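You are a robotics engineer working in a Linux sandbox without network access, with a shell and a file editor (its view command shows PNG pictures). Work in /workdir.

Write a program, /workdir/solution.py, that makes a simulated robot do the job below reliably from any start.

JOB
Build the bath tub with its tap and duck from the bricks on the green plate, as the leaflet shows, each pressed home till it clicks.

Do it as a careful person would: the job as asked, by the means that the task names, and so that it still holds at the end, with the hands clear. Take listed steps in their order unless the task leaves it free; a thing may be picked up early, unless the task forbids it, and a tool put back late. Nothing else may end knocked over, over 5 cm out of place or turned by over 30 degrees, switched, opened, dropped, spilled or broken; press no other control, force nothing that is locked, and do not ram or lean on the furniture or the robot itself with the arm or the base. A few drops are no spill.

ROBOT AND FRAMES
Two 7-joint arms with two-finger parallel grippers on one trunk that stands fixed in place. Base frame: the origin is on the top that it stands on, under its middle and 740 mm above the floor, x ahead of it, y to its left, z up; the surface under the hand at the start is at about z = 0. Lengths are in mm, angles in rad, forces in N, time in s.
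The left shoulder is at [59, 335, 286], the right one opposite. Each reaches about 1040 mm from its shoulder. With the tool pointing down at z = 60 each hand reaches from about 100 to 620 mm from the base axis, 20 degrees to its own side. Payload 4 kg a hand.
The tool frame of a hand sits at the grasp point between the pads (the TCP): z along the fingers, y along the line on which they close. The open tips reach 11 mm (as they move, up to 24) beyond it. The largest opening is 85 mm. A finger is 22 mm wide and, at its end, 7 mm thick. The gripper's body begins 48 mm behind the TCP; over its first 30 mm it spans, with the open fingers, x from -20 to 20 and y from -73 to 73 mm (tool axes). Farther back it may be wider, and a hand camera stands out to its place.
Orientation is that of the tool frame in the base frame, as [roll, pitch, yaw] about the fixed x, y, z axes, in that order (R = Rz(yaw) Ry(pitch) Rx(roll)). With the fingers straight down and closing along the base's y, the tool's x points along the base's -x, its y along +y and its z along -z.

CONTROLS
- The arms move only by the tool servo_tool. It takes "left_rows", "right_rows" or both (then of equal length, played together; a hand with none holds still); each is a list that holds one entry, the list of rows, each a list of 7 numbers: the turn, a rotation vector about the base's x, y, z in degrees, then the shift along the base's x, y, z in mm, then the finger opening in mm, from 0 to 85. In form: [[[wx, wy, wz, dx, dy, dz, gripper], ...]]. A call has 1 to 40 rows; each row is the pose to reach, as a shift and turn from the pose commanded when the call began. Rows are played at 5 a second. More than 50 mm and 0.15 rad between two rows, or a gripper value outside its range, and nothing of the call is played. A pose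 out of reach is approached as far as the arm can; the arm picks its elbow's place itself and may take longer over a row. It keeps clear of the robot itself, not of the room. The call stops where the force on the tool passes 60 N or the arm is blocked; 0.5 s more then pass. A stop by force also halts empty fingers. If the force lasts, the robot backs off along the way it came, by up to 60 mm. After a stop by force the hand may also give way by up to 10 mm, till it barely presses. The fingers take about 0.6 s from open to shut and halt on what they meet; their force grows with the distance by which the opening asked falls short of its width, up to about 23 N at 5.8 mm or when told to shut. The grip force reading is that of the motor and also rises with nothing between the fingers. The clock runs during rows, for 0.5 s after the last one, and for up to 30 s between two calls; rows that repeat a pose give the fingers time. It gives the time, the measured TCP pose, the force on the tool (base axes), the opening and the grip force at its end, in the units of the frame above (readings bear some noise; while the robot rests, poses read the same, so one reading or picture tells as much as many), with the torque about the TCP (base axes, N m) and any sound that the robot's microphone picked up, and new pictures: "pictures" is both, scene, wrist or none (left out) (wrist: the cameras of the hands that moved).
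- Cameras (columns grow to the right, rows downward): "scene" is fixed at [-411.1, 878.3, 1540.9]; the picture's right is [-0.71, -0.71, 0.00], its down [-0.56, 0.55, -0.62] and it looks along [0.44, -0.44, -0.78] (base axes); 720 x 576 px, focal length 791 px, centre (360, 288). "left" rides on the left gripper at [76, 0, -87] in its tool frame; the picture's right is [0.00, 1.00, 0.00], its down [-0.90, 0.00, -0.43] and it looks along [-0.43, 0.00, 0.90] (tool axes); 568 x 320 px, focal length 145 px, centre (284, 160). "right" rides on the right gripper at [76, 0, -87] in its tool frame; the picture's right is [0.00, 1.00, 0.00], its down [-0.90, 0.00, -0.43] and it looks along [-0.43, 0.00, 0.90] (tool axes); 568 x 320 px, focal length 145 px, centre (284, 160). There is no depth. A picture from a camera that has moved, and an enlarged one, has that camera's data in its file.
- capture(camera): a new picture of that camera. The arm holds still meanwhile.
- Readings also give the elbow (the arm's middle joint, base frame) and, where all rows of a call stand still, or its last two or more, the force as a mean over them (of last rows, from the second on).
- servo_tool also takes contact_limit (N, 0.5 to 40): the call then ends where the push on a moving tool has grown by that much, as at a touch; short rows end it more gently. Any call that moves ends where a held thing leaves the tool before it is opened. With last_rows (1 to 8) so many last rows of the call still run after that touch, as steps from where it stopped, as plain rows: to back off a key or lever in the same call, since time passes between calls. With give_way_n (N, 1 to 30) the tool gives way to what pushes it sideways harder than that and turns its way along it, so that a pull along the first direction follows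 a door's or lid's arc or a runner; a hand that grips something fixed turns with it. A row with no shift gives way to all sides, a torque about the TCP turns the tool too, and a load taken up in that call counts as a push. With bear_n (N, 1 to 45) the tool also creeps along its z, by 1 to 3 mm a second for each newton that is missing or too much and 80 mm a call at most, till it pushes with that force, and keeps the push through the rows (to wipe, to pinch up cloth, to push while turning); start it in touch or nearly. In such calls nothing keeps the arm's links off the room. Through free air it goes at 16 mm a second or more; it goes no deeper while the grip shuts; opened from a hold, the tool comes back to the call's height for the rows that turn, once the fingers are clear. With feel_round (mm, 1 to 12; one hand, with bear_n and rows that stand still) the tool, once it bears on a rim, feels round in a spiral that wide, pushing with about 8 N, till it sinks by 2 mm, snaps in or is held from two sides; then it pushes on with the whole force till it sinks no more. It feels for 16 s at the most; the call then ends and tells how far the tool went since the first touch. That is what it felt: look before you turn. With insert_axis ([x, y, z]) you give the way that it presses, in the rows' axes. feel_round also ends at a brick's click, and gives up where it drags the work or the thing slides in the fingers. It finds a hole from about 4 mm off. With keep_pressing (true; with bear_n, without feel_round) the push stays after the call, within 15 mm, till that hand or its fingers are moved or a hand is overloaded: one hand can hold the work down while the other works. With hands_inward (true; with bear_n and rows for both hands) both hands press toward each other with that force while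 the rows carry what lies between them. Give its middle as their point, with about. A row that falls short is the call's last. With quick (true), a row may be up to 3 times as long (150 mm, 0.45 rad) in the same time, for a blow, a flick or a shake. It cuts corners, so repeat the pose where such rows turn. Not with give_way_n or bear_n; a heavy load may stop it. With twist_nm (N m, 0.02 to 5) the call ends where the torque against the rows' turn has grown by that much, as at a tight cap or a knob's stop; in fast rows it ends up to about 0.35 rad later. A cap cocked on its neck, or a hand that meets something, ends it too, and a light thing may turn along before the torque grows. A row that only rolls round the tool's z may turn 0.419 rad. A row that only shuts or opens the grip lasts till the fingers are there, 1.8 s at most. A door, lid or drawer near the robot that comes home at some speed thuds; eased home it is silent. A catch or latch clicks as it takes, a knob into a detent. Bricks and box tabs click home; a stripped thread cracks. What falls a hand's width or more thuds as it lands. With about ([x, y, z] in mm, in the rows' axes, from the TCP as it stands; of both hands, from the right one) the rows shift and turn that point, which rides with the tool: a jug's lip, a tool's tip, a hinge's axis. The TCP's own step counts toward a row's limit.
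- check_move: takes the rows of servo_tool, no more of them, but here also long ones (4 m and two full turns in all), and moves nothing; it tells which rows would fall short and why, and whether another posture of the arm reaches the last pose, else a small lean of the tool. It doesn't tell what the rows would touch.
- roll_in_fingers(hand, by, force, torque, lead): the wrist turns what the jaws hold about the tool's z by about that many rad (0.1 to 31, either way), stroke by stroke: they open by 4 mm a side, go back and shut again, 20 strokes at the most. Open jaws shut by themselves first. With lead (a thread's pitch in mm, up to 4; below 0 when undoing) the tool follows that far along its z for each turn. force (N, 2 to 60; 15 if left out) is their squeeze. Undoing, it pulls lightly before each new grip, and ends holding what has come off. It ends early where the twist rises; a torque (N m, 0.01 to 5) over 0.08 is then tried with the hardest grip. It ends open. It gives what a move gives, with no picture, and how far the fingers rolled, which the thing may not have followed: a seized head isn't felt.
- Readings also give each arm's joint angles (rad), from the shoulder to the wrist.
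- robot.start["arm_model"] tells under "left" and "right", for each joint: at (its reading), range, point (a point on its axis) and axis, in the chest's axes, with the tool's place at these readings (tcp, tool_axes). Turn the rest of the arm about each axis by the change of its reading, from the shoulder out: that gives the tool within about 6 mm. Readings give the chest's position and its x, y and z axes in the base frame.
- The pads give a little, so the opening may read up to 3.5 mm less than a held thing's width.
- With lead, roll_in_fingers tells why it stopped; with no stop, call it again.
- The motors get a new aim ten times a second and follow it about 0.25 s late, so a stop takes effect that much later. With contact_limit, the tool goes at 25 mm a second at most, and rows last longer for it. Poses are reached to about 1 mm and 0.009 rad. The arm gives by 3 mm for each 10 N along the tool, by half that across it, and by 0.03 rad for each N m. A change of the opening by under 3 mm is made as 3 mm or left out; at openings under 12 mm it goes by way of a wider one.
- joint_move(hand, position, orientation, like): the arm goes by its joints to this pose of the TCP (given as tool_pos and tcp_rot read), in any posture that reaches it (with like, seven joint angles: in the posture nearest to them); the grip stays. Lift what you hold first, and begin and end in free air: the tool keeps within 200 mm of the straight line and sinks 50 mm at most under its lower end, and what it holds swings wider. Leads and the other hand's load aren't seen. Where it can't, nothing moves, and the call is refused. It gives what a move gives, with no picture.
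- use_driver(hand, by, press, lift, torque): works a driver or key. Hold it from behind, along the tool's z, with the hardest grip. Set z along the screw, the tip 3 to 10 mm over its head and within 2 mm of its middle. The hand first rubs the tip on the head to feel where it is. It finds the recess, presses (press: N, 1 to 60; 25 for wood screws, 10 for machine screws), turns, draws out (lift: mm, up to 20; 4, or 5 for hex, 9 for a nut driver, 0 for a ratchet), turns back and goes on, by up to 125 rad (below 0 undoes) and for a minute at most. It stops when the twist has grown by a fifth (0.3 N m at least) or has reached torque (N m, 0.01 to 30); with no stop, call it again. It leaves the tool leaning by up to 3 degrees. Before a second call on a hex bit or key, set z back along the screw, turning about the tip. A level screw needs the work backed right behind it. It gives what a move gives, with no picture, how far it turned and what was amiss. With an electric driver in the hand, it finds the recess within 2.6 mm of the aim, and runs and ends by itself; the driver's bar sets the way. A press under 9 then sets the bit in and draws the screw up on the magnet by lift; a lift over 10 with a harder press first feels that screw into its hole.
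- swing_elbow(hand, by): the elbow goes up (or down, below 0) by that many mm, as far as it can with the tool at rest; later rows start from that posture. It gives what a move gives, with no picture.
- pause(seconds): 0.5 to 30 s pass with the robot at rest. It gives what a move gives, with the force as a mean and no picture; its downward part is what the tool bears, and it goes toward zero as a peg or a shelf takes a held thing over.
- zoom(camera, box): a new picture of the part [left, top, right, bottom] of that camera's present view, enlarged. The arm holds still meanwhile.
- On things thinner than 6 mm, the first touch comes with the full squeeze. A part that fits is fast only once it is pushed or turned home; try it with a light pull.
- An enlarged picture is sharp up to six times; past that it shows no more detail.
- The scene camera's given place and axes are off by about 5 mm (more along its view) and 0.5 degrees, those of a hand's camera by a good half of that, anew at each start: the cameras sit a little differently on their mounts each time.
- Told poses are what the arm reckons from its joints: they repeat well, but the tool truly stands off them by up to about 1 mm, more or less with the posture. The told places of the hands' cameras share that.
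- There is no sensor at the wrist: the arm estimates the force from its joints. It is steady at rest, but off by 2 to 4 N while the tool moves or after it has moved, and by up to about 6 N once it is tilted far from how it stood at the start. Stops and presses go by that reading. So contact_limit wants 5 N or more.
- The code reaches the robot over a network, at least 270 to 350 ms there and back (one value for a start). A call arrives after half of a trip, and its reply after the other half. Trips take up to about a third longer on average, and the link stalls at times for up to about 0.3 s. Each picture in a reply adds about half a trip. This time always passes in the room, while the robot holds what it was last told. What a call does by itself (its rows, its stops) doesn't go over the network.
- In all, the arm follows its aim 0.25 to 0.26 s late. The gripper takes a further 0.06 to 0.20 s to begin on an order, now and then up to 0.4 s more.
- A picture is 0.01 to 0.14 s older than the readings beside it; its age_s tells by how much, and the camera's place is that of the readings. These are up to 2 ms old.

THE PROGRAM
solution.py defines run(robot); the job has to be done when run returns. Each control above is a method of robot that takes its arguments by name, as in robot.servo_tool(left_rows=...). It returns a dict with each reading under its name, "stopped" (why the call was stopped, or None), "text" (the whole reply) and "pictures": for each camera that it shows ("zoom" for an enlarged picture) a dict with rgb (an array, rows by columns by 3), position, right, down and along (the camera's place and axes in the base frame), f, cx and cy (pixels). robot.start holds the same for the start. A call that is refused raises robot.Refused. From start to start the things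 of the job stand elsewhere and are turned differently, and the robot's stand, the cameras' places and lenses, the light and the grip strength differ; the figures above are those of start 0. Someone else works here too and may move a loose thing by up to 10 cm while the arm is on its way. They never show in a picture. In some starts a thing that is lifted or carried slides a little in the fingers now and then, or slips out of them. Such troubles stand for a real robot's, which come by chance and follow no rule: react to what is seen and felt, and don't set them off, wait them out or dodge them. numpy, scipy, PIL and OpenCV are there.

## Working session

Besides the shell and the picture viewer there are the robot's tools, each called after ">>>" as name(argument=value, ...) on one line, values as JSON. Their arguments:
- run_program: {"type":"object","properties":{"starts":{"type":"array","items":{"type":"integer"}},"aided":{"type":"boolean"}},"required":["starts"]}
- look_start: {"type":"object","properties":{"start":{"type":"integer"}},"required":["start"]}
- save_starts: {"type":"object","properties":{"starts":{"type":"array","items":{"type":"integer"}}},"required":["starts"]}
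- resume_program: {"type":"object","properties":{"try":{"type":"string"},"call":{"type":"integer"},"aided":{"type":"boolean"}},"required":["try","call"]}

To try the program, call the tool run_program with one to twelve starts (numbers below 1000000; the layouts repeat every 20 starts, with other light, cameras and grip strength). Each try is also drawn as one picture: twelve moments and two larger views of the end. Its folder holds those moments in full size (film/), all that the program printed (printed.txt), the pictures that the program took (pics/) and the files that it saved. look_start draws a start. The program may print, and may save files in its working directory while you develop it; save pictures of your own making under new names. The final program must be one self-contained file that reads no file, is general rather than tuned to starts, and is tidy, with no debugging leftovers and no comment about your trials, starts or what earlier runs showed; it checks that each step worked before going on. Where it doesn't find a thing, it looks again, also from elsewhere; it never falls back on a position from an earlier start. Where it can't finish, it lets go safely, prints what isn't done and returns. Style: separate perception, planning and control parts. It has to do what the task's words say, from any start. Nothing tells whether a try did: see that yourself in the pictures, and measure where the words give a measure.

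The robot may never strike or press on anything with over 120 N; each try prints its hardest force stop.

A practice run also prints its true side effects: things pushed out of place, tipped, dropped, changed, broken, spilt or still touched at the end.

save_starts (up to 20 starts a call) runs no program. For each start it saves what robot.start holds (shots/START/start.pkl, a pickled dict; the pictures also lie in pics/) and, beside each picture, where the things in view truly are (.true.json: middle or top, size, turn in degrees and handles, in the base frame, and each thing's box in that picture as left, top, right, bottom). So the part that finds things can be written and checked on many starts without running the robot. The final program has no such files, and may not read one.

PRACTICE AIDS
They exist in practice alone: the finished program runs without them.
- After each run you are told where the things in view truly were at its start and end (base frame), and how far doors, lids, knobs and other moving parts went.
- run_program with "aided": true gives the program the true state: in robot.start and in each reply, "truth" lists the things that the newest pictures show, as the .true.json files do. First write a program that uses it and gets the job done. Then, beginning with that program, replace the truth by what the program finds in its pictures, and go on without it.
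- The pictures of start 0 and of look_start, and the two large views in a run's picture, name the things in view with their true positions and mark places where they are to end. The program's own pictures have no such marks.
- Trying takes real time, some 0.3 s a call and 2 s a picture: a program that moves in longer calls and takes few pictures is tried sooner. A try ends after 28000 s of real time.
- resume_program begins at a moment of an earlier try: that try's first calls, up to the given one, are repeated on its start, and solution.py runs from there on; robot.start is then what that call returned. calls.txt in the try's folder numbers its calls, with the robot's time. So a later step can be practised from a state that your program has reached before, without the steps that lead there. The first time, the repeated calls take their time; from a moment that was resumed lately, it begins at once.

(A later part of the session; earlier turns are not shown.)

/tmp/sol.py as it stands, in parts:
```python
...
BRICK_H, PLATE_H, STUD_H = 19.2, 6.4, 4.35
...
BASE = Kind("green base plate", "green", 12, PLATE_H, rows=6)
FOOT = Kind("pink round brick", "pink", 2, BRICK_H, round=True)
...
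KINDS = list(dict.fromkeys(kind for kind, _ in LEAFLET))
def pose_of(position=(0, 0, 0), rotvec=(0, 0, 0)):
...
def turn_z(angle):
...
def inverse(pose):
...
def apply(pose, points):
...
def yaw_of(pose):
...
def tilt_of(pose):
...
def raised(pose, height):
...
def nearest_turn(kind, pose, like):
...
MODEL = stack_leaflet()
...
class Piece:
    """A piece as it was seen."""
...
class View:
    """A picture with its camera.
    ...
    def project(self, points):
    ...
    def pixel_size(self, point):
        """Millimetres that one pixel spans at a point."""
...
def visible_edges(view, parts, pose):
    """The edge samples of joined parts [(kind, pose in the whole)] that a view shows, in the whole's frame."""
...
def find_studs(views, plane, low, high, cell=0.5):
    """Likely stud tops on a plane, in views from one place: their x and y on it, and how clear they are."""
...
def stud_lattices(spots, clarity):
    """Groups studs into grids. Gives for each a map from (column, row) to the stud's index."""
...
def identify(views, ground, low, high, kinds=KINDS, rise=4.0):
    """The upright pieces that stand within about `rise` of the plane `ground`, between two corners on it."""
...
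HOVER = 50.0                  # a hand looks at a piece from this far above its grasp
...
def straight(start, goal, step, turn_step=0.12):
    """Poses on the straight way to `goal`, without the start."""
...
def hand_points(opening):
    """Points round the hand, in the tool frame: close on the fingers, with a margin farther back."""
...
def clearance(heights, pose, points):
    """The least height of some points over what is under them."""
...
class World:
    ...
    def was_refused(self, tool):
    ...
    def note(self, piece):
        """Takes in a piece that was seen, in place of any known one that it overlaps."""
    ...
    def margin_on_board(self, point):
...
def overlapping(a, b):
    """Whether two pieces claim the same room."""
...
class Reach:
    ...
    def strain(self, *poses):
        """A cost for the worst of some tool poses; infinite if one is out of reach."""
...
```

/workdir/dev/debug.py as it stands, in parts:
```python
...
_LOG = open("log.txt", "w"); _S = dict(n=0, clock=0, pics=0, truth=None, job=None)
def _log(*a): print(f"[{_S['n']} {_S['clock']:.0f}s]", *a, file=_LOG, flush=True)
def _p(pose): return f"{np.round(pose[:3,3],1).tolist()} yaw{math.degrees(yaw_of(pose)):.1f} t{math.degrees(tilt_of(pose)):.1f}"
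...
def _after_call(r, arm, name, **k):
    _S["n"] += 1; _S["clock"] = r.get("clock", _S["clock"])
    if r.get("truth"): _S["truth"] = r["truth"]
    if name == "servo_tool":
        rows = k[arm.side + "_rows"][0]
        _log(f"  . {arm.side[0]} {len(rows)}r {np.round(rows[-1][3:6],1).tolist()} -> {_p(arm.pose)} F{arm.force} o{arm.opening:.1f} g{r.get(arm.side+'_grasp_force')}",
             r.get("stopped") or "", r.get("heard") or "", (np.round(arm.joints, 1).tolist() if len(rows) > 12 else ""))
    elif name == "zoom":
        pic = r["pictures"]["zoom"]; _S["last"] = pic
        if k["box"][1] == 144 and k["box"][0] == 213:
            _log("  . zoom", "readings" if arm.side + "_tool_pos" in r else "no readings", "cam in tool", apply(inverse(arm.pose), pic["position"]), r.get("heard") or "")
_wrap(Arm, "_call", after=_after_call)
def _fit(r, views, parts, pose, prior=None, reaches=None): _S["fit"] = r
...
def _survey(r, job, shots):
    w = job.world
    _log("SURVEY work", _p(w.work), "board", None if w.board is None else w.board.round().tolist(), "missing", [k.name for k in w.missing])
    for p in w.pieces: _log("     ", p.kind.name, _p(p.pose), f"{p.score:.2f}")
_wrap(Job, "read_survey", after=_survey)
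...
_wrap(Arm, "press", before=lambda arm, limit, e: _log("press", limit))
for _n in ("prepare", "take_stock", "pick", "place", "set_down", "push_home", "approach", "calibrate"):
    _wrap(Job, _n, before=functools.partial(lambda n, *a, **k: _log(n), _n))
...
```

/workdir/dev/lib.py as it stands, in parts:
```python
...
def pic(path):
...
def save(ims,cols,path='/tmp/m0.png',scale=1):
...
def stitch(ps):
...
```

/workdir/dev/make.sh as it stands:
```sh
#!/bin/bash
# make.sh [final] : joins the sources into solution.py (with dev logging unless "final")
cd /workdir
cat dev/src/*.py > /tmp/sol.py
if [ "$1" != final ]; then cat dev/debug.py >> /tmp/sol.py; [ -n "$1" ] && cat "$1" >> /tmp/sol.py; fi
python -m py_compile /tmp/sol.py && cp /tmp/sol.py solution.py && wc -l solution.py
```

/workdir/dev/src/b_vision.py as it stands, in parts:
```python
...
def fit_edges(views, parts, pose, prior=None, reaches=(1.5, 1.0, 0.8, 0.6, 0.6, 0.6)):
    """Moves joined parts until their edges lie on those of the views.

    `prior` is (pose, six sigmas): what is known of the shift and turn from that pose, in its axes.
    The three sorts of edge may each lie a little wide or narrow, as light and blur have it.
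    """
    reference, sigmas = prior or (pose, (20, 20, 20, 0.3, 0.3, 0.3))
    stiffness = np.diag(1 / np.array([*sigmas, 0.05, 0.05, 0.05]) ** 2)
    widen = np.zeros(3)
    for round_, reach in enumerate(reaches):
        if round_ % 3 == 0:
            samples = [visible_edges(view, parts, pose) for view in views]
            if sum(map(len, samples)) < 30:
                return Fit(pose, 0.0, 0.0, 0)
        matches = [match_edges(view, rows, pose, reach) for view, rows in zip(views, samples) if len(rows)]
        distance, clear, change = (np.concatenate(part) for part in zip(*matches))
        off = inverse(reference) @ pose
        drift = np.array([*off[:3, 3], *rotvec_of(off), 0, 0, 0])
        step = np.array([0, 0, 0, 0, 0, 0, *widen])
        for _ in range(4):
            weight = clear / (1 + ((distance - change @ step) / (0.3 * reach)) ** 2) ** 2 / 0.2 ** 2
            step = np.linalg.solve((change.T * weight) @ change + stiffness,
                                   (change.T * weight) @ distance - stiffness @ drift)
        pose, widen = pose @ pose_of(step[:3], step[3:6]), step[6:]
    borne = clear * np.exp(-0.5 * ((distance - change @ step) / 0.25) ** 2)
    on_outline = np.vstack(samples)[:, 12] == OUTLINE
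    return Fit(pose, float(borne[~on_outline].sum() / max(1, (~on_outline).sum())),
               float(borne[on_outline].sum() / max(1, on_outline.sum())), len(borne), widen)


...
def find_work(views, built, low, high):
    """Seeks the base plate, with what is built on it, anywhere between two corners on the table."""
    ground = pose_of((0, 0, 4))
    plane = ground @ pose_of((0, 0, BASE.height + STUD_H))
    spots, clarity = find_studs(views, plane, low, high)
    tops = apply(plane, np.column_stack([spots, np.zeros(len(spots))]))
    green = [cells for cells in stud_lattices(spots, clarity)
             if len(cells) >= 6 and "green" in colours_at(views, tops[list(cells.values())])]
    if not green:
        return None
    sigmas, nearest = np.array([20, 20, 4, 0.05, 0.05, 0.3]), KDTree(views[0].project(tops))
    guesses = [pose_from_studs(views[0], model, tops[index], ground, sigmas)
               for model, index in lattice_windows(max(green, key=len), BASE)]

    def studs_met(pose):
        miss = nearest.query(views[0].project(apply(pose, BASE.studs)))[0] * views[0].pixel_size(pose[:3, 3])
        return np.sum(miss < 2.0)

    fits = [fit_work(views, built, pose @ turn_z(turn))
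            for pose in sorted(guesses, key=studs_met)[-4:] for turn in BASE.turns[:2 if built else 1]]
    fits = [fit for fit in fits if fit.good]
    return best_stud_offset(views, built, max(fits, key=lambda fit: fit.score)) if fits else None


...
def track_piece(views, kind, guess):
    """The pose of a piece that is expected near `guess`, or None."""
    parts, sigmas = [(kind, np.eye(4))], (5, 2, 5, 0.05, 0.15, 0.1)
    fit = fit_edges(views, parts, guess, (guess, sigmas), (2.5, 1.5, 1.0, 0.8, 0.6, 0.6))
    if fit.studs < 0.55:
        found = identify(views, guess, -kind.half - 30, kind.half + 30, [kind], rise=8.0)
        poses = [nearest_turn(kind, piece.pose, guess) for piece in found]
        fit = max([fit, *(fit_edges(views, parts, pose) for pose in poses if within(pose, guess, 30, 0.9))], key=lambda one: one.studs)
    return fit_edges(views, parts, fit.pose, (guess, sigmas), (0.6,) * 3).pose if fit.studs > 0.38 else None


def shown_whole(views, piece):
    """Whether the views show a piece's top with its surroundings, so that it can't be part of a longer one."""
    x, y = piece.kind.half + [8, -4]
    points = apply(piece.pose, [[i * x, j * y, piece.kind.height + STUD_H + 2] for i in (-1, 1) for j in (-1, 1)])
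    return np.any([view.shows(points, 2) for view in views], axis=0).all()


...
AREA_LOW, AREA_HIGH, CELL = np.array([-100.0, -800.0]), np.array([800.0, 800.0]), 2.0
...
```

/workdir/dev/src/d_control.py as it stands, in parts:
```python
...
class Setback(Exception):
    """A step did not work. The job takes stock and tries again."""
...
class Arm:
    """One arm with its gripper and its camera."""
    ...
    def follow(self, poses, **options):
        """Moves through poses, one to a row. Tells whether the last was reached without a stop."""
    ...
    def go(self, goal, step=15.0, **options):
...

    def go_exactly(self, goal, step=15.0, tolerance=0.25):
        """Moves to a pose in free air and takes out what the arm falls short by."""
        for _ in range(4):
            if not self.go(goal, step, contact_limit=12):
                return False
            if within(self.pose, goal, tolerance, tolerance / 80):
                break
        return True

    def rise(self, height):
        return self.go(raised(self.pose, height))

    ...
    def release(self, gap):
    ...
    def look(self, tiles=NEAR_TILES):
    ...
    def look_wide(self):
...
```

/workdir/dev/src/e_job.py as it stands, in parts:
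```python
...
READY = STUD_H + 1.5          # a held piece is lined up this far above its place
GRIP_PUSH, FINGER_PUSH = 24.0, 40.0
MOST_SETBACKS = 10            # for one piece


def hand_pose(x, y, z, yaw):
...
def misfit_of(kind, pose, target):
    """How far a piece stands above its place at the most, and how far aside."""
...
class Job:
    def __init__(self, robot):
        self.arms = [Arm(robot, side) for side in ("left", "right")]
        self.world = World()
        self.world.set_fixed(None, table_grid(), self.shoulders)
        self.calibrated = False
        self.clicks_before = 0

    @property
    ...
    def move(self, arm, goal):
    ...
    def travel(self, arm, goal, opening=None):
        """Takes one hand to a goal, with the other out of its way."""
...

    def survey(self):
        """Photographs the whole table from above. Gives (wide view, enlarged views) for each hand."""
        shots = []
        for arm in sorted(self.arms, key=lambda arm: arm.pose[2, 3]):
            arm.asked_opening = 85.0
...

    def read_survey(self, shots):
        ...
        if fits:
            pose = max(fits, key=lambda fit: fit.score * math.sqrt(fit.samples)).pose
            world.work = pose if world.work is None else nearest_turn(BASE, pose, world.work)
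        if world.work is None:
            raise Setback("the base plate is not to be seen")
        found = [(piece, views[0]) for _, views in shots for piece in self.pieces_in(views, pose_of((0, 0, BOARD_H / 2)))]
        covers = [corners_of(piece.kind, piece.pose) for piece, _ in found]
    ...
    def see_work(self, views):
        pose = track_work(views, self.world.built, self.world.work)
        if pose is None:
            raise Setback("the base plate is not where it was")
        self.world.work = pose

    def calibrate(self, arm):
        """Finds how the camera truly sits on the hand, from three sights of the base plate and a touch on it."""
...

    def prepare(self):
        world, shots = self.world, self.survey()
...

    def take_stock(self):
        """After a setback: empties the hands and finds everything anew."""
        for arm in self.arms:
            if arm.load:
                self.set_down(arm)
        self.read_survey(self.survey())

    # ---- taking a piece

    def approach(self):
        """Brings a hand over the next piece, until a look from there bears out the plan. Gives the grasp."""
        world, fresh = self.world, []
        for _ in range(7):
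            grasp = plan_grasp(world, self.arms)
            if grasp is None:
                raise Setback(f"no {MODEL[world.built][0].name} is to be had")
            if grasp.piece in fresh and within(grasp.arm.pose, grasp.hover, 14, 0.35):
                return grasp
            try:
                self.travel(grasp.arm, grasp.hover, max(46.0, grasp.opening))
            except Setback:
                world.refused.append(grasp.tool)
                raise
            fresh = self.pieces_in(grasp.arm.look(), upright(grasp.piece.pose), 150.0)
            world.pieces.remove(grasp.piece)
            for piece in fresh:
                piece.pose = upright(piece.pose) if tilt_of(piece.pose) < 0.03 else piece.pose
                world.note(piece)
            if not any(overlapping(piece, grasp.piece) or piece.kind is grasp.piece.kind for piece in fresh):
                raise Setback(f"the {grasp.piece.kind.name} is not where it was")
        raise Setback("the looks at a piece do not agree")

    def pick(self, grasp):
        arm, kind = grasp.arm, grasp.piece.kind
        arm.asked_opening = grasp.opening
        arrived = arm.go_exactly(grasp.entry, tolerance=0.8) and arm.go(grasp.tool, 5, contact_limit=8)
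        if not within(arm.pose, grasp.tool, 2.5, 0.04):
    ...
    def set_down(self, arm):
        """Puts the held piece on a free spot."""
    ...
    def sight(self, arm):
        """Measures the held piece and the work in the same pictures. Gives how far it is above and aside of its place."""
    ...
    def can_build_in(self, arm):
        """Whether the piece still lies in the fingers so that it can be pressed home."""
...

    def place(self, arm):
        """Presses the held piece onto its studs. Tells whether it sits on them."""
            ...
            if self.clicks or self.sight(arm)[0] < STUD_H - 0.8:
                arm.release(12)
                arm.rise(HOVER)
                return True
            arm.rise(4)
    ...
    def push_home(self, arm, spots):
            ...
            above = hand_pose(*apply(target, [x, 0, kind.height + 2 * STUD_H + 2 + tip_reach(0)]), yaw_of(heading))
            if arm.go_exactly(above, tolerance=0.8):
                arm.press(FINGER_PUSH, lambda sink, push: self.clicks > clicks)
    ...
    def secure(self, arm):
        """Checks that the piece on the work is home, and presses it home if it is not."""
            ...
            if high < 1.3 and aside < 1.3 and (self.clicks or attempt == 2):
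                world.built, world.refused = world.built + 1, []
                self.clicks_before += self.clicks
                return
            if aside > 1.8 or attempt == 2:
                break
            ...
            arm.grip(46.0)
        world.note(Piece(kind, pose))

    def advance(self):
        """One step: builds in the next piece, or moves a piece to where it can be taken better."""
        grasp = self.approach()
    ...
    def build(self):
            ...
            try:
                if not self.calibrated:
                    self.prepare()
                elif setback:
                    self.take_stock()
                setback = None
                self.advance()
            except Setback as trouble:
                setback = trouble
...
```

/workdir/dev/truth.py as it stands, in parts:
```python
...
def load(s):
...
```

```bash
cd /workdir; cat runs/012_start0/exp.txt | sed 's/  */ /g'
```

```text
right A mean [-0.17 0.51 0.1 ] std [0.19 0.22 0.26] slope [-0.09 -0.04]
right B mean [-0.05 0.44 -0.05] std [0.2 0.25 0.25] slope [-0.33 -0.06]
right C mean [-0.26 0.4 -0.04] std [0.22 0.29 0.17] slope [-0.36 -0.29]
right F mean [-0.29 0.26 0.01] std [0.27 0.26 0.29] slope [-0.42 -0.39]
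right G mean [-0.14 0.35 0.15] std [0.36 0.21 0.16] slope [0.47 0.39]
right H mean [-0.37 0.21 0.01] std [0.21 0.25 0.27] slope [0.2 0.05]
left A mean [ 0.58 -0.03 -0.58] std [0.2 0.21 0.19] slope [-0.2 0.09]
left B mean [ 0.36 -0.06 -0.5 ] std [0.28 0.3 0.24] slope [-0.19 -0.06]
left C mean [ 0.75 -0.03 -0.72] std [0.2 0.25 0.18] slope [0.36 0.14]
left F mean [ 0.85 0.05 -0.53] std [0.15 0.21 0.23] slope [-0.18 -0.23]
left G mean [ 0.76 0.21 -0.55] std [0.24 0.23 0.17] slope [ 0.17 -0.09]
left H mean [ 0.87 0.27 -0.58] std [0.29 0.34 0.18] slope [0.32 0.58]
```

```bash
cd /workdir; ls runs/009_start0/pics | sed -n '60,75p' | tr '\n' ' '; cat > /tmp/ov.py <<'E'
exec(open('/workdir/dev/lib.py').read())
d='/workdir/runs/009_start0/pics/'
fs=sorted(f for f in os.listdir(d) if f.endswith('.png'))
ims=[]
for n in (184,192):
    ps=[pic(d+f) for f in fs if int(f[:3]) in (n-1,n)]
    ims.append(stitch(ps)['rgb'])
save(ims,2)
E
python /tmp/ov.py
```

```text
062_zoom.png 063_zoom.json 063_zoom.png 071_zoom.json 071_zoom.png 072_zoom.json 072_zoom.png 080_zoom.json 080_zoom.png 081_zoom.json 081_zoom.png 087_zoom.json 087_zoom.png 088_zoom.json 088_zoom.png 094_zoom.json Traceback (most recent call last):
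  File "/tmp/ov.py", line 7, in <module>
    ims.append(stitch(ps)['rgb'])
               ~~~~~~^^^^
  File "<string>", line 19, in stitch
ValueError: min() iterable argument is empty
```

View /tmp/m0.png

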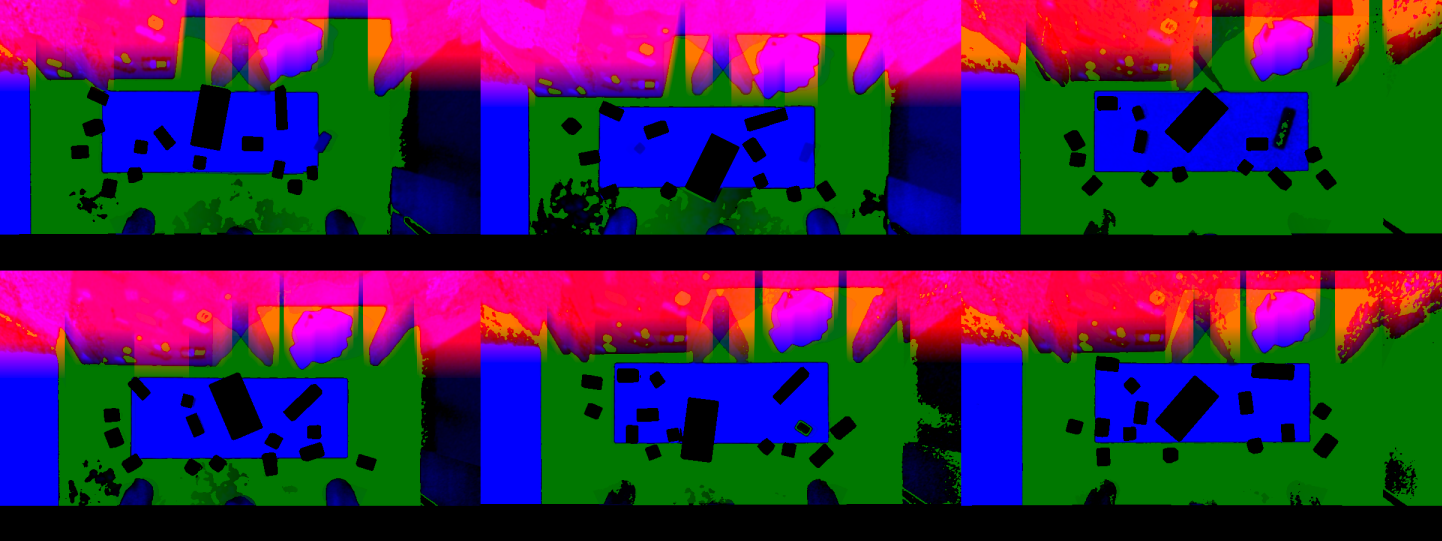

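```bash
cd /workdir; cat >> dev/lib.py <<'E'
def pics(run):
    d=f'/workdir/runs/{run}/pics/'
    return [d+f for f in sorted(os.listdir(d),key=lambda f:int(f.split('_')[0])) if f.endswith('.png') and not f.startswith('000')]
def draw(view,parts,pose,scale=2):
    im=cv2.resize(view.rgb,None,fx=scale,fy=scale,interpolation=cv2.INTER_CUBIC).clip(0,255).astype(np.uint8)
    rows=visible_edges(view,parts,pose)
    for p in (view.project(apply(pose,rows[:,:3]))+.5)*scale-.5: cv2.circle(im,tuple(np.round(p*8).astype(int)),8,(0,255,0),-1,cv2.LINE_AA,3)
    return im
E
cat > /tmp/ov.py <<'E'
exec(open('/workdir/dev/lib.py').read())
P=pics('009_start0'); print(len(P))
p=stitch([pic(f) for f in P[30:32]]); v=View(p)
ps=identify([v],pose_of((360,32,18)),np.array([-60,-60]),np.array([60,60]),[FOOT]); print(ps[0].pose[:3,3],ps[0].score)
im=draw(v,[(FOOT,np.eye(4))],ps[0].pose,3)
c=(v.project(ps[0].middle)*3).astype(int)
save([p['rgb'],im[c[1]-304:c[1]+304,c[0]-300:c[0]+300]],2)
E
python /tmp/ov.py
```

```text
130
[359.76863665  35.13095301  16.79704306] 0.7140495741685167
```

View /tmp/m0.png

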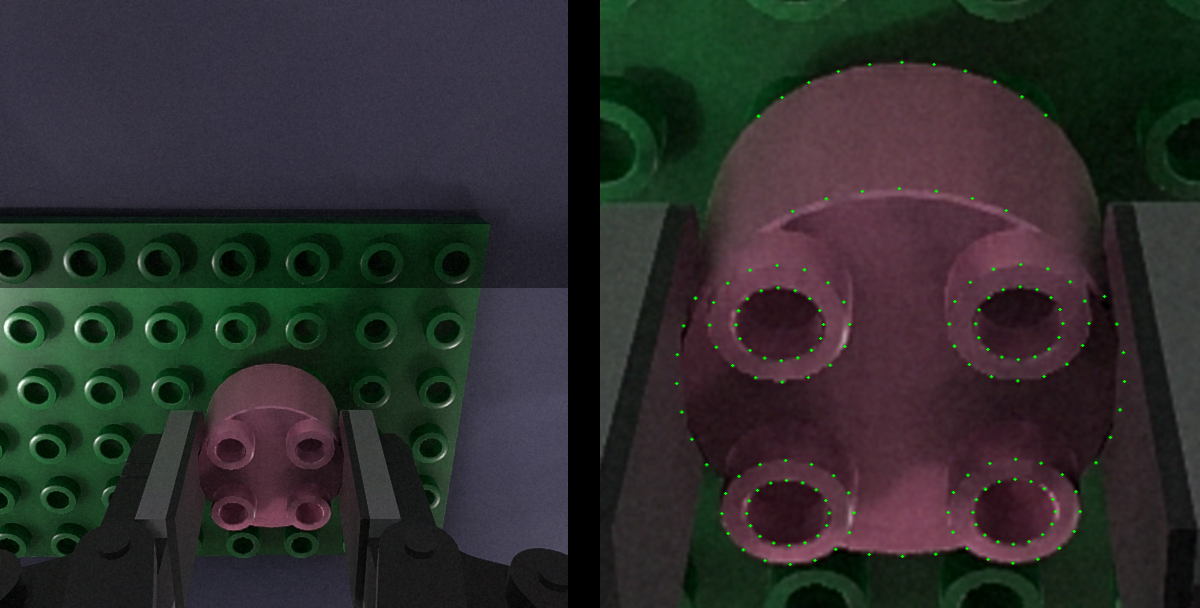

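```bash
cd /workdir; cat > /tmp/ov.py <<'E'
exec(open('/workdir/dev/lib.py').read())
P=pics('009_start0')
ims=[stitch([pic(f) for f in P[a:a+6]])['rgb'] for a in (1,8)]
save(ims,2,scale=0.7)
E
python /tmp/ov.py
```

```text
(no output)
```

View /tmp/m0.png

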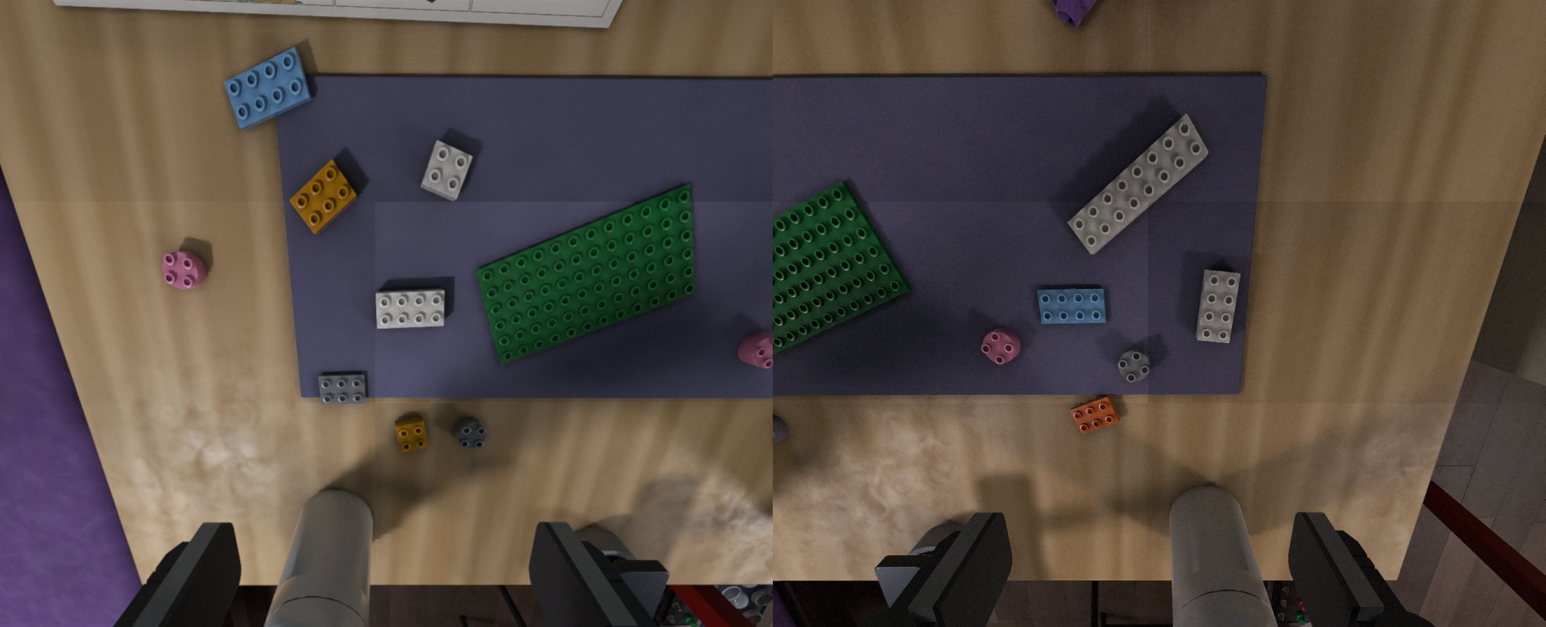

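```bash
cd /workdir; cat > /tmp/t1.py <<'E'
exec(open('/workdir/dev/lib.py').read())
np.set_printoptions(precision=2,suppress=True,linewidth=200)
P=pics('009_start0')
vs=[View(pic(f)) for f in P[1:7]]
ground=pose_of((0,0,3)); plane=ground@pose_of((0,0,np.mean([k.height for k in KINDS])+STUD_H))
sp,cl=find_studs(vs,plane,np.array([150,140]),np.array([220,280]))
print(np.column_stack([sp,cl]))
print(stud_lattices(sp,cl))
_f=fit_edges
def fit_edges(*a,**k):
    r=_f(*a,**k); print(a[1][0][0].name,r.pose[:3,3],round(r.studs,2),round(r.outline,2)); return r
print(identify(vs,ground,np.array([150,140]),np.array([220,280])))
print(vs[2].pixel_size([185,173,20]))
E
python /tmp/t1.py | cut -c1-150
```

```text
[[192.9  235.06   0.88]
 [189.49 250.94   0.87]
 [193.07 182.22   0.85]
 [192.52 165.99   0.8 ]
 [177.1  231.72   0.79]
 [173.44 247.52   0.79]
 [176.83 182.83   0.75]
 [176.25 166.54   0.74]
 [192.7  147.25   0.36]
 [150.53 154.33   0.35]
 [208.06 145.55   0.33]
 [216.99 145.13   0.33]
 [196.39 140.95   0.33]
 [215.26 154.25   0.32]
 [199.55 147.54   0.32]
 [153.31 170.56   0.31]
 [200.29 226.09   0.3 ]
 [166.15 202.44   0.3 ]]
[{(0, 0): np.int64(0), (1, 0): np.int64(1), (0, 1): np.int64(4), (1, 1): np.int64(5)}, {(0, 0): np.int64(2), (1, 0): np.int64(6), (0, 1): np.int64(3),
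yellow 2x3 brick [186.82 234.45   2.77] 0.24 0.4
yellow 2x3 brick [181.37 251.31   0.45] 0.21 0.25
yellow 2x3 brick [191.7  243.74   0.93] 0.22 0.2
yellow 2x3 brick [178.88 239.6    8.07] 0.25 0.41
yellow 2x2 brick [184.48 241.99   2.09] 0.38 0.59
yellow 2x3 brick [186.76 234.5    2.63] 0.24 0.39
yellow 2x3 brick [186.82 234.43   2.76] 0.24 0.4
yellow 2x3 brick [186.74 234.37   2.59] 0.24 0.4
yellow 2x3 brick [186.79 234.15   2.72] 0.25 0.4
yellow 2x3 brick [181.35 251.19   0.37] 0.21 0.24
yellow 2x3 brick [181.42 251.31   0.53] 0.21 0.25
yellow 2x3 brick [181.13 251.05  -0.01] 0.2 0.24
yellow 2x3 brick [181.29 251.17   0.42] 0.2 0.24
yellow 2x3 brick [192.41 242.52   2.66] 0.2 0.18
yellow 2x3 brick [192.18 243.99   1.99] 0.22 0.18
yellow 2x3 brick [191.85 243.69   1.14] 0.22 0.19
yellow 2x3 brick [191.4  243.67   0.72] 0.21 0.2
yellow 2x3 brick [179.18 240.04   8.97] 0.24 0.4
yellow 2x3 brick [178.81 239.23   7.78] 0.26 0.4
yellow 2x3 brick [178.88 239.21   7.95] 0.25 0.4
yellow 2x3 brick [176.4  239.28   1.51] 0.26 0.45
yellow 2x2 brick [184.46 241.97   2.01] 0.38 0.59
yellow 2x2 brick [184.48 241.98   2.1 ] 0.38 0.59
yellow 2x2 brick [184.4  241.96   1.89] 0.38 0.59
yellow 2x2 brick [184.37 242.05   1.91] 0.39 0.59
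white 2x2 brick [186.16 175.82   4.02] 0.38 0.14
grey round brick [185.3  176.38   1.28] 0.37 0.5
grey 2x3 plate [194.34 174.95  14.4 ] 0.2 0.06
grey 2x3 plate [179.12 175.79  14.34] 0.26 0.07
grey 2x3 plate [185.67 182.89  12.34] 0.26 0.11
grey 2x3 plate [186.5  167.32  14.3 ] 0.27 0.07
white 2x2 brick [185.69 177.43   3.12] 0.36 0.19
white 2x2 brick [186.43 178.28   5.04] 0.34 0.21
white 2x2 brick [186.14 176.87   3.96] 0.36 0.15
white 2x2 brick [186.27 178.25   4.67] 0.35 0.22
grey round brick [185.45 176.48   1.46] 0.37 0.51
grey round brick [185.27 176.31   0.93] 0.37 0.51
grey round brick [185.54 176.51   1.91] 0.37 0.51
grey round brick [185.24 176.32   0.99] 0.37 0.52
grey 2x3 plate [194.05 174.74  13.73] 0.2 0.04
grey 2x3 plate [194.46 174.89  14.63] 0.21 0.04
grey 2x3 plate [194.45 174.85  14.59] 0.21 0.04
grey 2x3 plate [193.59 174.37  12.98] 0.2 0.06
grey 2x3 plate [177.91 175.45  12.77] 0.25 0.08
grey 2x3 plate [179.52 176.04  15.24] 0.25 0.08
grey 2x3 plate [178.78 175.72  14.2 ] 0.26 0.07
grey 2x3 plate [177.86 175.58  13.13] 0.26 0.09
grey 2x3 plate [187.6  183.76  16.17] 0.27 0.1
grey 2x3 plate [185.81 182.7   12.42] 0.26 0.08
grey 2x3 plate [185.92 183.07  12.83] 0.26 0.1
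grey 2x3 plate [187.14 183.45  15.23] 0.27 0.1
grey 2x3 plate [186.8  167.39  14.96] 0.26 0.08
grey 2x3 plate [186.28 167.24  14.38] 0.25 0.07
grey 2x3 plate [186.8  167.33  15.32] 0.25 0.07
grey 2x3 plate [186.69 167.37  14.71] 0.27 0.07
[Piece(kind=Kind(name='yellow 2x2 brick', colour='yellow', cols=2, height=19.2, rows=2, round=False), pose=array([[ -0.21,  -0.98,   0.01, 184.37],
       [  0.98,  -0.21,  -0.01, 242.05],
       [  0.01,   0.01,   1.  ,   1.91],
       [  0.  ,   0.  ,   0.  ,   1.  ]]), score=0.4896161028854437)]
0.7745681684461452
```

```bash
cd /workdir; python - <<'E'
p='dev/src/b_vision.py'; s=open(p).read()
s=s.replace('''    stiffness = np.diag(1 / np.array([*sigmas, 0.05, 0.05, 0.05]) ** 2)
    widen = np.zeros(3)
    for round_, reach in enumerate(reaches):
''','''    coarseness = max(1.0, views[0].pixel_size(pose[:3, 3]) / 0.5)
    stiffness = np.diag(1 / np.array([*sigmas, *[0.05 * coarseness ** 3] * 3]) ** 2)
    widen = np.zeros(3)
    for round_, reach in enumerate(np.maximum(reaches, 0.6 * coarseness)):
''')
s=s.replace('''((distance - change @ step) / 0.25) ** 2)''','''((distance - change @ step) / (0.25 * coarseness)) ** 2)''')
old=s[s.index("    return fit_edges(views, parts, fit.pose, (guess, sigmas), (0.6,) * 3).pose"):s.index("def shown_whole")]
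s=s.replace(old,'''    if fit.studs < 0.38:
        return None
    if tilt_of(inverse(guess) @ fit.pose) < 0.02:
        sigmas = (5, 2, 5, 0.0015, 0.0015, 0.1)
    return fit_edges(views, parts, fit.pose, (guess, sigmas), (0.6,) * 3).pose


''')
open(p,'w').write(s)

p='dev/src/d_control.py'; s=open(p).read()
old=s[s.index("    def go_exactly"):s.index("    def rise")]
s=s.replace(old,'''    def go_exactly(self, goal):
        """A short move that comes to its goal from above, since the arm leaves out steps of under a millimetre."""
        return self.follow([*straight(self.pose, raised(goal, 3), 6), goal])

''')
open(p,'w').write(s)

p='dev/src/e_job.py'; s=open(p).read()
s=s.replace('''MOST_SETBACKS = 10            # for one piece
''','''MOST_TRIES = 10               # for one piece

# Where the left hand looks at the whole table from, as x, y, z and yaw; the right hand mirrors it.
LOOKOUTS = [(289, 270, 344, 0), (200, 200, 290, 0), (300, 400, 300, 0.9), (330, 190, 290, -0.6)]
''').replace('MOST_SETBACKS','MOST_TRIES')
s=s.replace('''        self.calibrated = False
        self.clicks_before = 0
''','''        self.uncalibrated = list(self.arms)
        self.clicks_before = 0
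        self.unchecked = False        # a piece has been let go on the work and not yet been found home
''')
old=s[s.index("    def survey(self):"):s.index("        fits = [fit for")]
s=s.replace(old,'''    def go_to_lookouts(self, x, y, z, yaw):
        for arm in sorted(self.arms, key=lambda arm: arm.pose[2, 3]):
            side, arm.asked_opening = np.sign(arm.reach.shoulder[1]), 85.0
            self.move(arm, hand_pose(x, side * y, z, side * yaw))

    def find_plate(self):
        for lookout in LOOKOUTS:
            self.go_to_lookouts(*lookout)
            for arm in self.arms:
                if fit := find_work(arm.look(Arm.FAR_TILES), 0, AREA_LOW, AREA_HIGH):
                    self.world.work = fit.pose
                    return
        raise Setback("the base plate is not to be seen")

    def survey(self):
        """Finds the work, the loose pieces and the fixed things, from as many lookouts as that takes."""
        shots = []
        for lookout in LOOKOUTS:
            self.go_to_lookouts(*lookout)
            shots += [(arm.look_wide(), arm.look(Arm.FAR_TILES)) for arm in self.arms]
            self.read_survey(shots)
            if not self.world.missing:
                return

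    def read_survey(self, shots):
        """Takes in pairs of a wide view and its enlarged views."""
        world = self.world
''')
s=s.replace('''            pose = max(fits, key=lambda fit: fit.score * math.sqrt(fit.samples)).pose
            world.work = pose if world.work is None else nearest_turn(BASE, pose, world.work)
        if world.work is None:
            raise Setback("the base plate is not to be seen")
''','''            world.work = nearest_turn(BASE, max(fits, key=lambda fit: fit.score * math.sqrt(fit.samples)).pose, world.work)
''')
old=s[s.index("    def prepare(self):"):s.index("    # ---- taking a piece")]
s=s.replace(old,'''    def take_stock(self):
        """At the start and after a setback: empties the hands and finds everything anew."""
        world = self.world
        if self.uncalibrated:
            self.find_plate()
        while self.uncalibrated:
            self.calibrate(self.uncalibrated[-1])
            self.uncalibrated.pop()
        for arm in self.arms:
            if arm.load:
                self.set_down(arm)
        self.survey()
        if self.unchecked:
            self.secure(self.look_over(world.target))
        if world.built == 0:
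            tap_end = min(place[0, 3] for _, place in MODEL)
            world.work = max((world.work @ turn_z(turn) for turn in BASE.turns),
                             key=lambda pose: world.margin_on_board(apply(pose, [tap_end, 0, 0])))

    def look_over(self, place):
        """Brings a hand to where its camera looks down on a place of the work, from a new side each time."""
        heights, world = self.world.heights(grow=10, grow_work=10), self.world
        options = []
        for arm, quarter in itertools.product(self.arms, range(4)):
            pose = hand_pose(*place[:2, 3], place[2, 3] + 30 + HOVER, yaw_of(world.work) + quarter * math.pi / 2)
            pose = raised(pose, max(0.0, 15 - clearance(heights, pose, hand_points(46))))
            options.append((arm.reach.strain(pose) + 5 * world.was_refused(pose), arm, pose))
        _, arm, pose = min(options, key=lambda option: option[0])
        world.refused.append(pose)
        self.travel(arm, pose, 46.0)
        return arm

''')
s=s.replace("arm.go_exactly(grasp.entry, tolerance=0.8) and","arm.go(grasp.entry, contact_limit=12) and")
old=s[s.index("        for _ in range(7):\n            high, _ = self.sight(arm)"):s.index("    def place(self, arm):")]
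s=s.replace(old,'''        for tolerance in np.linspace(0.3, 0.65, 8):
            self.sight(arm)
            if not self.can_build_in(arm):
                return False
            goal, tool = world.target @ pose_of((offset[0] + 0.1 * shy, offset[1], READY)), inverse(arm.load.hold)
            above, aside = misfit_of(arm.load.kind, arm.pose @ arm.load.hold, goal)
            if aside < tolerance and abs(above) < 1.0:
                return True
            if aside > 12:
                self.travel(arm, raised(goal, world.headroom - READY) @ tool)
                continue
            beside = goal @ pose_of((1.5 * shy, 0, 0)) @ tool
            if above > 6 and not arm.follow([*straight(arm.pose, raised(beside, above), 6),
                                             *straight(raised(beside, above), raised(beside, 3), 5)], contact_limit=8):
                arm.rise(10)
                continue
            arm.go_exactly(goal @ tool)
        return False

''')
s=s.replace('''                arm.release(12)
                arm.rise(HOVER)
''','''                self.unchecked = True
                arm.release(14)
                arm.rise(HOVER)
''')
s=s.replace("if arm.go_exactly(above, tolerance=0.8):","if arm.go(above, contact_limit=8):")
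s=s.replace('''            if pose is None:
                raise Setback(f"the {kind.name} is not where it was put")
''','''            if pose is None:
                self.unchecked = self.clicks > 0
                raise Setback(f"the {kind.name} is not where it was put")
''')
s=s.replace('''                world.built, world.refused = world.built + 1, []
                self.clicks_before += self.clicks
                return
''','''                world.pieces = [piece for piece in world.pieces if not overlapping(piece, Piece(kind, pose))]
                world.built, world.refused = world.built + 1, []
                self.clicks_before += self.clicks
                self.unchecked = False
                return
''')
s=s.replace('''        world.note(Piece(kind, pose))

    def advance''','''        world.note(Piece(kind, pose))
        self.unchecked = False

    def advance''')
s=s.replace('''                if not self.calibrated:
                    self.prepare()
                elif setback:
                    self.take_stock()
                setback = None
                self.advance()
''','''                if self.uncalibrated or setback:
                    self.take_stock()
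                    setback = None
                else:
                    self.advance()
''')
s=s.replace("MOST_TRIES = 10 ","MOST_TRIES = 16 ")
open(p,'w').write(s)
p='dev/debug.py'; s=open(p).read()
s=s.replace('("prepare", "take_stock"','("take_stock"')
s=s.replace('''    elif name == "zoom":
        pic = r["pictures"]["zoom"]; _S["last"] = pic
        if k["box"][1] == 144 and k["box"][0] == 213:
            _log("  . zoom", "readings" if arm.side + "_tool_pos" in r else "no readings", "cam in tool", apply(inverse(arm.pose), pic["position"]), r.get("heard") or "")
''','''    else:
        _S["pics"] += 1
        if r.get("heard"): _log("  . heard", r["heard"])
''').replace('''{_S['clock']:.0f}s]"''','''{_S['clock']:.0f}s p{_S['pics']}]"''')
s=s.replace('''    for p in w.pieces: _log("     ", p.kind.name, _p(p.pose), f"{p.score:.2f}")''','''    for p in w.pieces: _log("     -", p.kind.name, _p(p.pose), f"{p.score:.2f}")''')
open(p,'w').write(s)
E
dev/make.sh; python /tmp/t1.py | tail -12 | cut -c1-100
```

```text
1669 solution.py
grey 2x3 plate [195.15 175.55  17.14] 0.36 0.06
grey 2x3 plate [179.21 176.18  17.23] 0.48 0.12
grey 2x3 plate [187.7  183.9   17.68] 0.48 0.13
grey 2x3 plate [187.16 167.85  17.4 ] 0.48 0.12
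[Piece(kind=Kind(name='yellow 2x2 brick', colour='yellow', cols=2, height=19.2, rows=2, round=False)
       [  0.98,  -0.2 ,  -0.02, 242.07],
       [  0.02,   0.01,   1.  ,   3.9 ],
       [  0.  ,   0.  ,   0.  ,   1.  ]]), score=0.702634049182501), Piece(kind=Kind(name='grey roun
       [  0.04,  -1.  ,  -0.04, 176.74],
       [  0.  ,  -0.04,   1.  ,   4.99],
       [  0.  ,   0.  ,   0.  ,   1.  ]]), score=0.6284898426933859)]
0.7745681684461452
```

>>> run_program(starts=[0,1,7,18], aided=true)

```text
start 0: the program ran to its end; ended at 1126 s after 701 calls; force stops 0; side effects: none; picture: runs/013_start0/film.png
truly, at the start (base frame, mm): green base plate middle [343.0, 77.0, 11.0], turned 111.0 degrees; pink round brick middle [352.0, 457.0, 12.0], turned -102.0 degrees; pink round brick middle [281.0, -112.0, 18.0], turned 137.0 degrees; white two-by-eight brick middle [415.0, -252.0, 18.0], turned 127.0 degrees; white two-by-four brick middle [319.0, 245.0, 18.0], turned 92.0 degrees; white two-by-two brick middle [429.0, 218.0, 18.0], turned 70.0 degrees; white two-by-four brick middle [318.0, -328.0, 18.0], turned -5.0 degrees; light blue two-by-four building plate middle [318.0, -186.0, 11.0], turned 91.0 degrees; light blue two-by-four building plate middle [484.0, 364.0, 11.0], turned -73.0 degrees; grey round brick middle [186.0, 173.0, 12.0], turned 88.0 degrees; grey round brick middle [262.0, -246.0, 18.0], turned 30.0 degrees; grey two-by-three building plate middle [236.0, 314.0, 11.0], turned 92.0 degrees; yellow two-by-three brick middle [409.0, 322.0, 18.0], turned 128.0 degrees; orange two-by-three building plate middle [202.0, -199.0, 8.0], turned 112.0 degrees; yellow two-by-two brick middle [185.0, 239.0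, 12.0], turned 12.0 degrees; brick tub leaflet middle [626.0, 305.0, 133.0], turned -91.0 degrees
truly, at the end (base frame, mm): green base plate middle [342.0, 75.0, 11.0], turned 113.0 degrees; pink round brick middle [361.0, 31.0, 24.0], turned -157.0 degrees; white two-by-eight brick middle [342.0, 75.0, 43.0], turned -67.0 degrees; white two-by-four brick middle [361.0, 31.0, 63.0], turned 113.0 degrees; white two-by-four brick middle [324.0, 120.0, 63.0], turned -67.0 degrees; light blue two-by-four building plate middle [349.0, 61.0, 75.0], turned 113.0 degrees; light blue two-by-four building plate middle [324.0, 120.0, 75.0], turned -67.0 degrees; grey round brick middle [368.0, 16.0, 101.0], turned 113.0 degrees; grey round brick middle [367.0, 16.0, 82.0], turned 23.0 degrees; grey two-by-three building plate middle [364.0, 24.0, 114.0], turned 113.0 degrees; yellow two-by-three brick middle [327.0, 112.0, 88.0], turned 113.0 degrees; orange two-by-three building plate middle [333.0, 97.0, 101.0], turned 113.0 degrees; yellow two-by-two brick middle [330.0, 105.0, 114.0], turned 23.0 degrees
The bath tub is built.

start 1: the program ran to its end; ended at 941 s after 582 calls; force stops 0; side effects: none; picture: runs/013_start1/film.png
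truly, at the start (base frame, mm): green base plate middle [409.0, 97.0, 11.0], turned 169.0 degrees; pink round brick middle [293.0, 528.0, 12.0], turned 93.0 degrees; pink round brick middle [183.0, -185.0, 12.0], turned 1.0 degrees; white two-by-eight brick middle [439.0, -136.0, 18.0], turned 3.0 degrees; white two-by-four brick middle [338.0, 251.0, 18.0], turned 38.0 degrees; white two-by-two brick middle [309.0, 327.0, 18.0], turned -9.0 degrees; white two-by-four brick middle [328.0, -274.0, 16.0], turned -31.0 degrees; light blue two-by-four building plate middle [321.0, -42.0, 11.0], turned 88.0 degrees; light blue two-by-four building plate middle [475.0, 465.0, 11.0], turned -116.0 degrees; grey round brick middle [218.0, 348.0, 16.0], turned -176.0 degrees; grey round brick middle [229.0, -237.0, 18.0], turned 98.0 degrees; grey two-by-three building plate middle [172.0, 437.0, 5.0], turned -11.0 degrees; yellow two-by-three brick middle [372.0, 480.0, 15.0], turned -71.0 degrees; orange two-by-three building plate middle [239.0, -127.0, 11.0], turned -10.0 degrees; yellow two-by-two brick middle [258.0, 136.0, 18.0], turned -99.0 degrees; brick tub leaflet middle [630.0, 431.0, 133.0], turned -89.0 degrees
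truly, at the end (base frame, mm): green base plate middle [410.0, 98.0, 11.0], turned 170.0 degrees; pink round brick middle [363.0, 106.0, 24.0], turned 80.0 degrees; pink round brick middle [457.0, 90.0, 24.0], turned -10.0 degrees; white two-by-eight brick middle [410.0, 98.0, 43.0], turned -10.0 degrees; white two-by-four brick middle [363.0, 106.0, 63.0], turned -10.0 degrees; white two-by-two brick middle [410.0, 98.0, 63.0], turned -10.0 degrees; white two-by-four brick middle [457.0, 90.0, 63.0], turned -10.0 degrees; light blue two-by-four building plate middle [457.0, 90.0, 75.0], turned 170.0 degrees; light blue two-by-four building plate middle [394.0, 101.0, 75.0], turned 170.0 degrees; grey round brick middle [347.0, 109.0, 101.0], turned -100.0 degrees; grey round brick middle [347.0, 109.0, 82.0], turned 80.0 degrees; grey two-by-three building plate middle [355.0, 108.0, 114.0], turned -9.0 degrees; yellow two-by-three brick middle [449.0, 91.0, 88.0], turned 170.0 degrees; orange two-by-three building plate middle [434.0, 94.0, 101.0], turned -10.0 degrees; yellow two-by-two brick middle [442.0, 93.0, 114.0], turned 170.0 degrees
The bath tub is built.

start 7: the program ran to its end; ended at 919 s after 553 calls; force stops 0; side effects: none; picture: runs/013_start7/film.png
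truly, at the start (base frame, mm): green base plate middle [396.0, 74.0, 11.0], turned 60.0 degrees; pink round brick middle [361.0, 337.0, 18.0], turned -95.0 degrees; pink round brick middle [195.0, -101.0, 12.0], turned -125.0 degrees; white two-by-eight brick middle [429.0, -207.0, 18.0], turned 61.0 degrees; white two-by-four brick middle [319.0, 245.0, 18.0], turned 92.0 degrees; white two-by-two brick middle [378.0, 218.0, 18.0], turned 156.0 degrees; white two-by-four brick middle [330.0, -348.0, 18.0], turned -180.0 degrees; light blue two-by-four building plate middle [184.0, -314.0, 5.0], turned -107.0 degrees; light blue two-by-four building plate middle [477.0, 338.0, 11.0], turned 9.0 degrees; grey round brick middle [215.0, 102.0, 15.0], turned -7.0 degrees; grey round brick middle [320.0, -280.0, 18.0], turned 23.0 degrees; grey two-by-three building plate middle [170.0, 330.0, 5.0], turned 51.0 degrees; yellow two-by-three brick middle [413.0, 434.0, 12.0], turned -116.0 degrees; orange two-by-three building plate middle [351.0, -418.0, 5.0], turned -78.0 degrees; yellow two-by-two brick middle [212.0, 161.0, 15.0], turned -81.0 degrees; play board middle [360.0, 0.0, 3.0], turned -90.0 degrees
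truly, at the end (base frame, mm): green base plate middle [398.0, 75.0, 11.0], turned 58.0 degrees; pink round brick middle [373.0, 34.0, 24.0], turned -122.0 degrees; pink round brick middle [424.0, 115.0, 24.0], turned -122.0 degrees; white two-by-eight brick middle [398.0, 75.0, 43.0], turned 58.0 degrees; white two-by-four brick middle [373.0, 34.0, 63.0], turned 58.0 degrees; white two-by-two brick middle [398.0, 75.0, 63.0], turned 148.0 degrees; white two-by-four brick middle [424.0, 115.0, 63.0], turned -122.0 degrees; light blue two-by-four building plate middle [424.0, 115.0, 75.0], turned 58.0 degrees; light blue two-by-four building plate middle [390.0, 61.0, 75.0], turned -122.0 degrees; grey round brick middle [364.0, 21.0, 101.0], turned -33.0 degrees; grey round brick middle [364.0, 21.0, 82.0], turned -122.0 degrees; grey two-by-three building plate middle [368.0, 28.0, 114.0], turned 58.0 degrees; yellow two-by-three brick middle [420.0, 109.0, 88.0], turned -122.0 degrees; orange two-by-three building plate middle [411.0, 95.0, 101.0], turned 58.0 degrees; yellow two-by-two brick middle [415.0, 102.0, 114.0], turned -122.0 degrees
The bath tub is built.

start 18: the program ran to its end; ended at 795 s after 507 calls; force stops 0; side effects: none; picture: runs/013_start18/film.png
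truly, at the start (base frame, mm): green base plate middle [272.0, 69.0, 11.0], turned -8.0 degrees; pink round brick middle [332.0, 425.0, 12.0], turned -23.0 degrees; pink round brick middle [214.0, -153.0, 15.0], turned -135.0 degrees; white two-by-eight brick middle [414.0, -233.0, 18.0], turned -45.0 degrees; white two-by-four brick middle [319.0, 245.0, 18.0], turned 92.0 degrees; white two-by-two brick middle [435.0, 214.0, 18.0], turned 34.0 degrees; white two-by-four brick middle [275.0, -404.0, 12.0], turned 129.0 degrees; light blue two-by-four building plate middle [182.0, -335.0, 5.0], turned 133.0 degrees; light blue two-by-four building plate middle [450.0, 309.0, 11.0], turned 91.0 degrees; grey round brick middle [254.0, 161.0, 18.0], turned 100.0 degrees; grey two-by-three building plate middle [256.0, 297.0, 11.0], turned -1.0 degrees; yellow two-by-three brick middle [427.0, 430.0, 12.0], turned 83.0 degrees; orange two-by-three building plate middle [275.0, -276.0, 11.0], turned -124.0 degrees; yellow two-by-two brick middle [195.0, 228.0, 12.0], turned 111.0 degrees; brick tub leaflet middle [621.0, 322.0, 133.0], turned -89.0 degrees; play board middle [360.0, 0.0, 3.0], turned -90.0 degrees
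truly, at the end (base frame, mm): green base plate middle [281.0, 67.0, 11.0], turned -8.0 degrees; pink round brick middle [328.0, 60.0, 24.0], turned -8.0 degrees; pink round brick middle [233.0, 74.0, 24.0], turned 172.0 degrees; white two-by-eight brick middle [281.0, 67.0, 43.0], turned -8.0 degrees; white two-by-four brick middle [328.0, 61.0, 63.0], turned 172.0 degrees; white two-by-two brick middle [281.0, 67.0, 63.0], turned -8.0 degrees; white two-by-four brick middle [233.0, 74.0, 63.0], turned 172.0 degrees; light blue two-by-four building plate middle [233.0, 74.0, 75.0], turned 172.0 degrees; light blue two-by-four building plate middle [296.0, 65.0, 75.0], turned -8.0 degrees; grey round brick middle [344.0, 58.0, 101.0], turned 172.0 degrees; grey round brick middle [344.0, 58.0, 82.0], turned -8.0 degrees; grey two-by-three building plate middle [336.0, 59.0, 114.0], turned -8.0 degrees; yellow two-by-three brick middle [241.0, 73.0, 88.0], turned -8.0 degrees; orange two-by-three building plate middle [257.0, 71.0, 101.0], turned -9.0 degrees; yellow two-by-two brick middle [249.0, 72.0, 114.0], turned 172.0 degrees
The bath tub is built.
```

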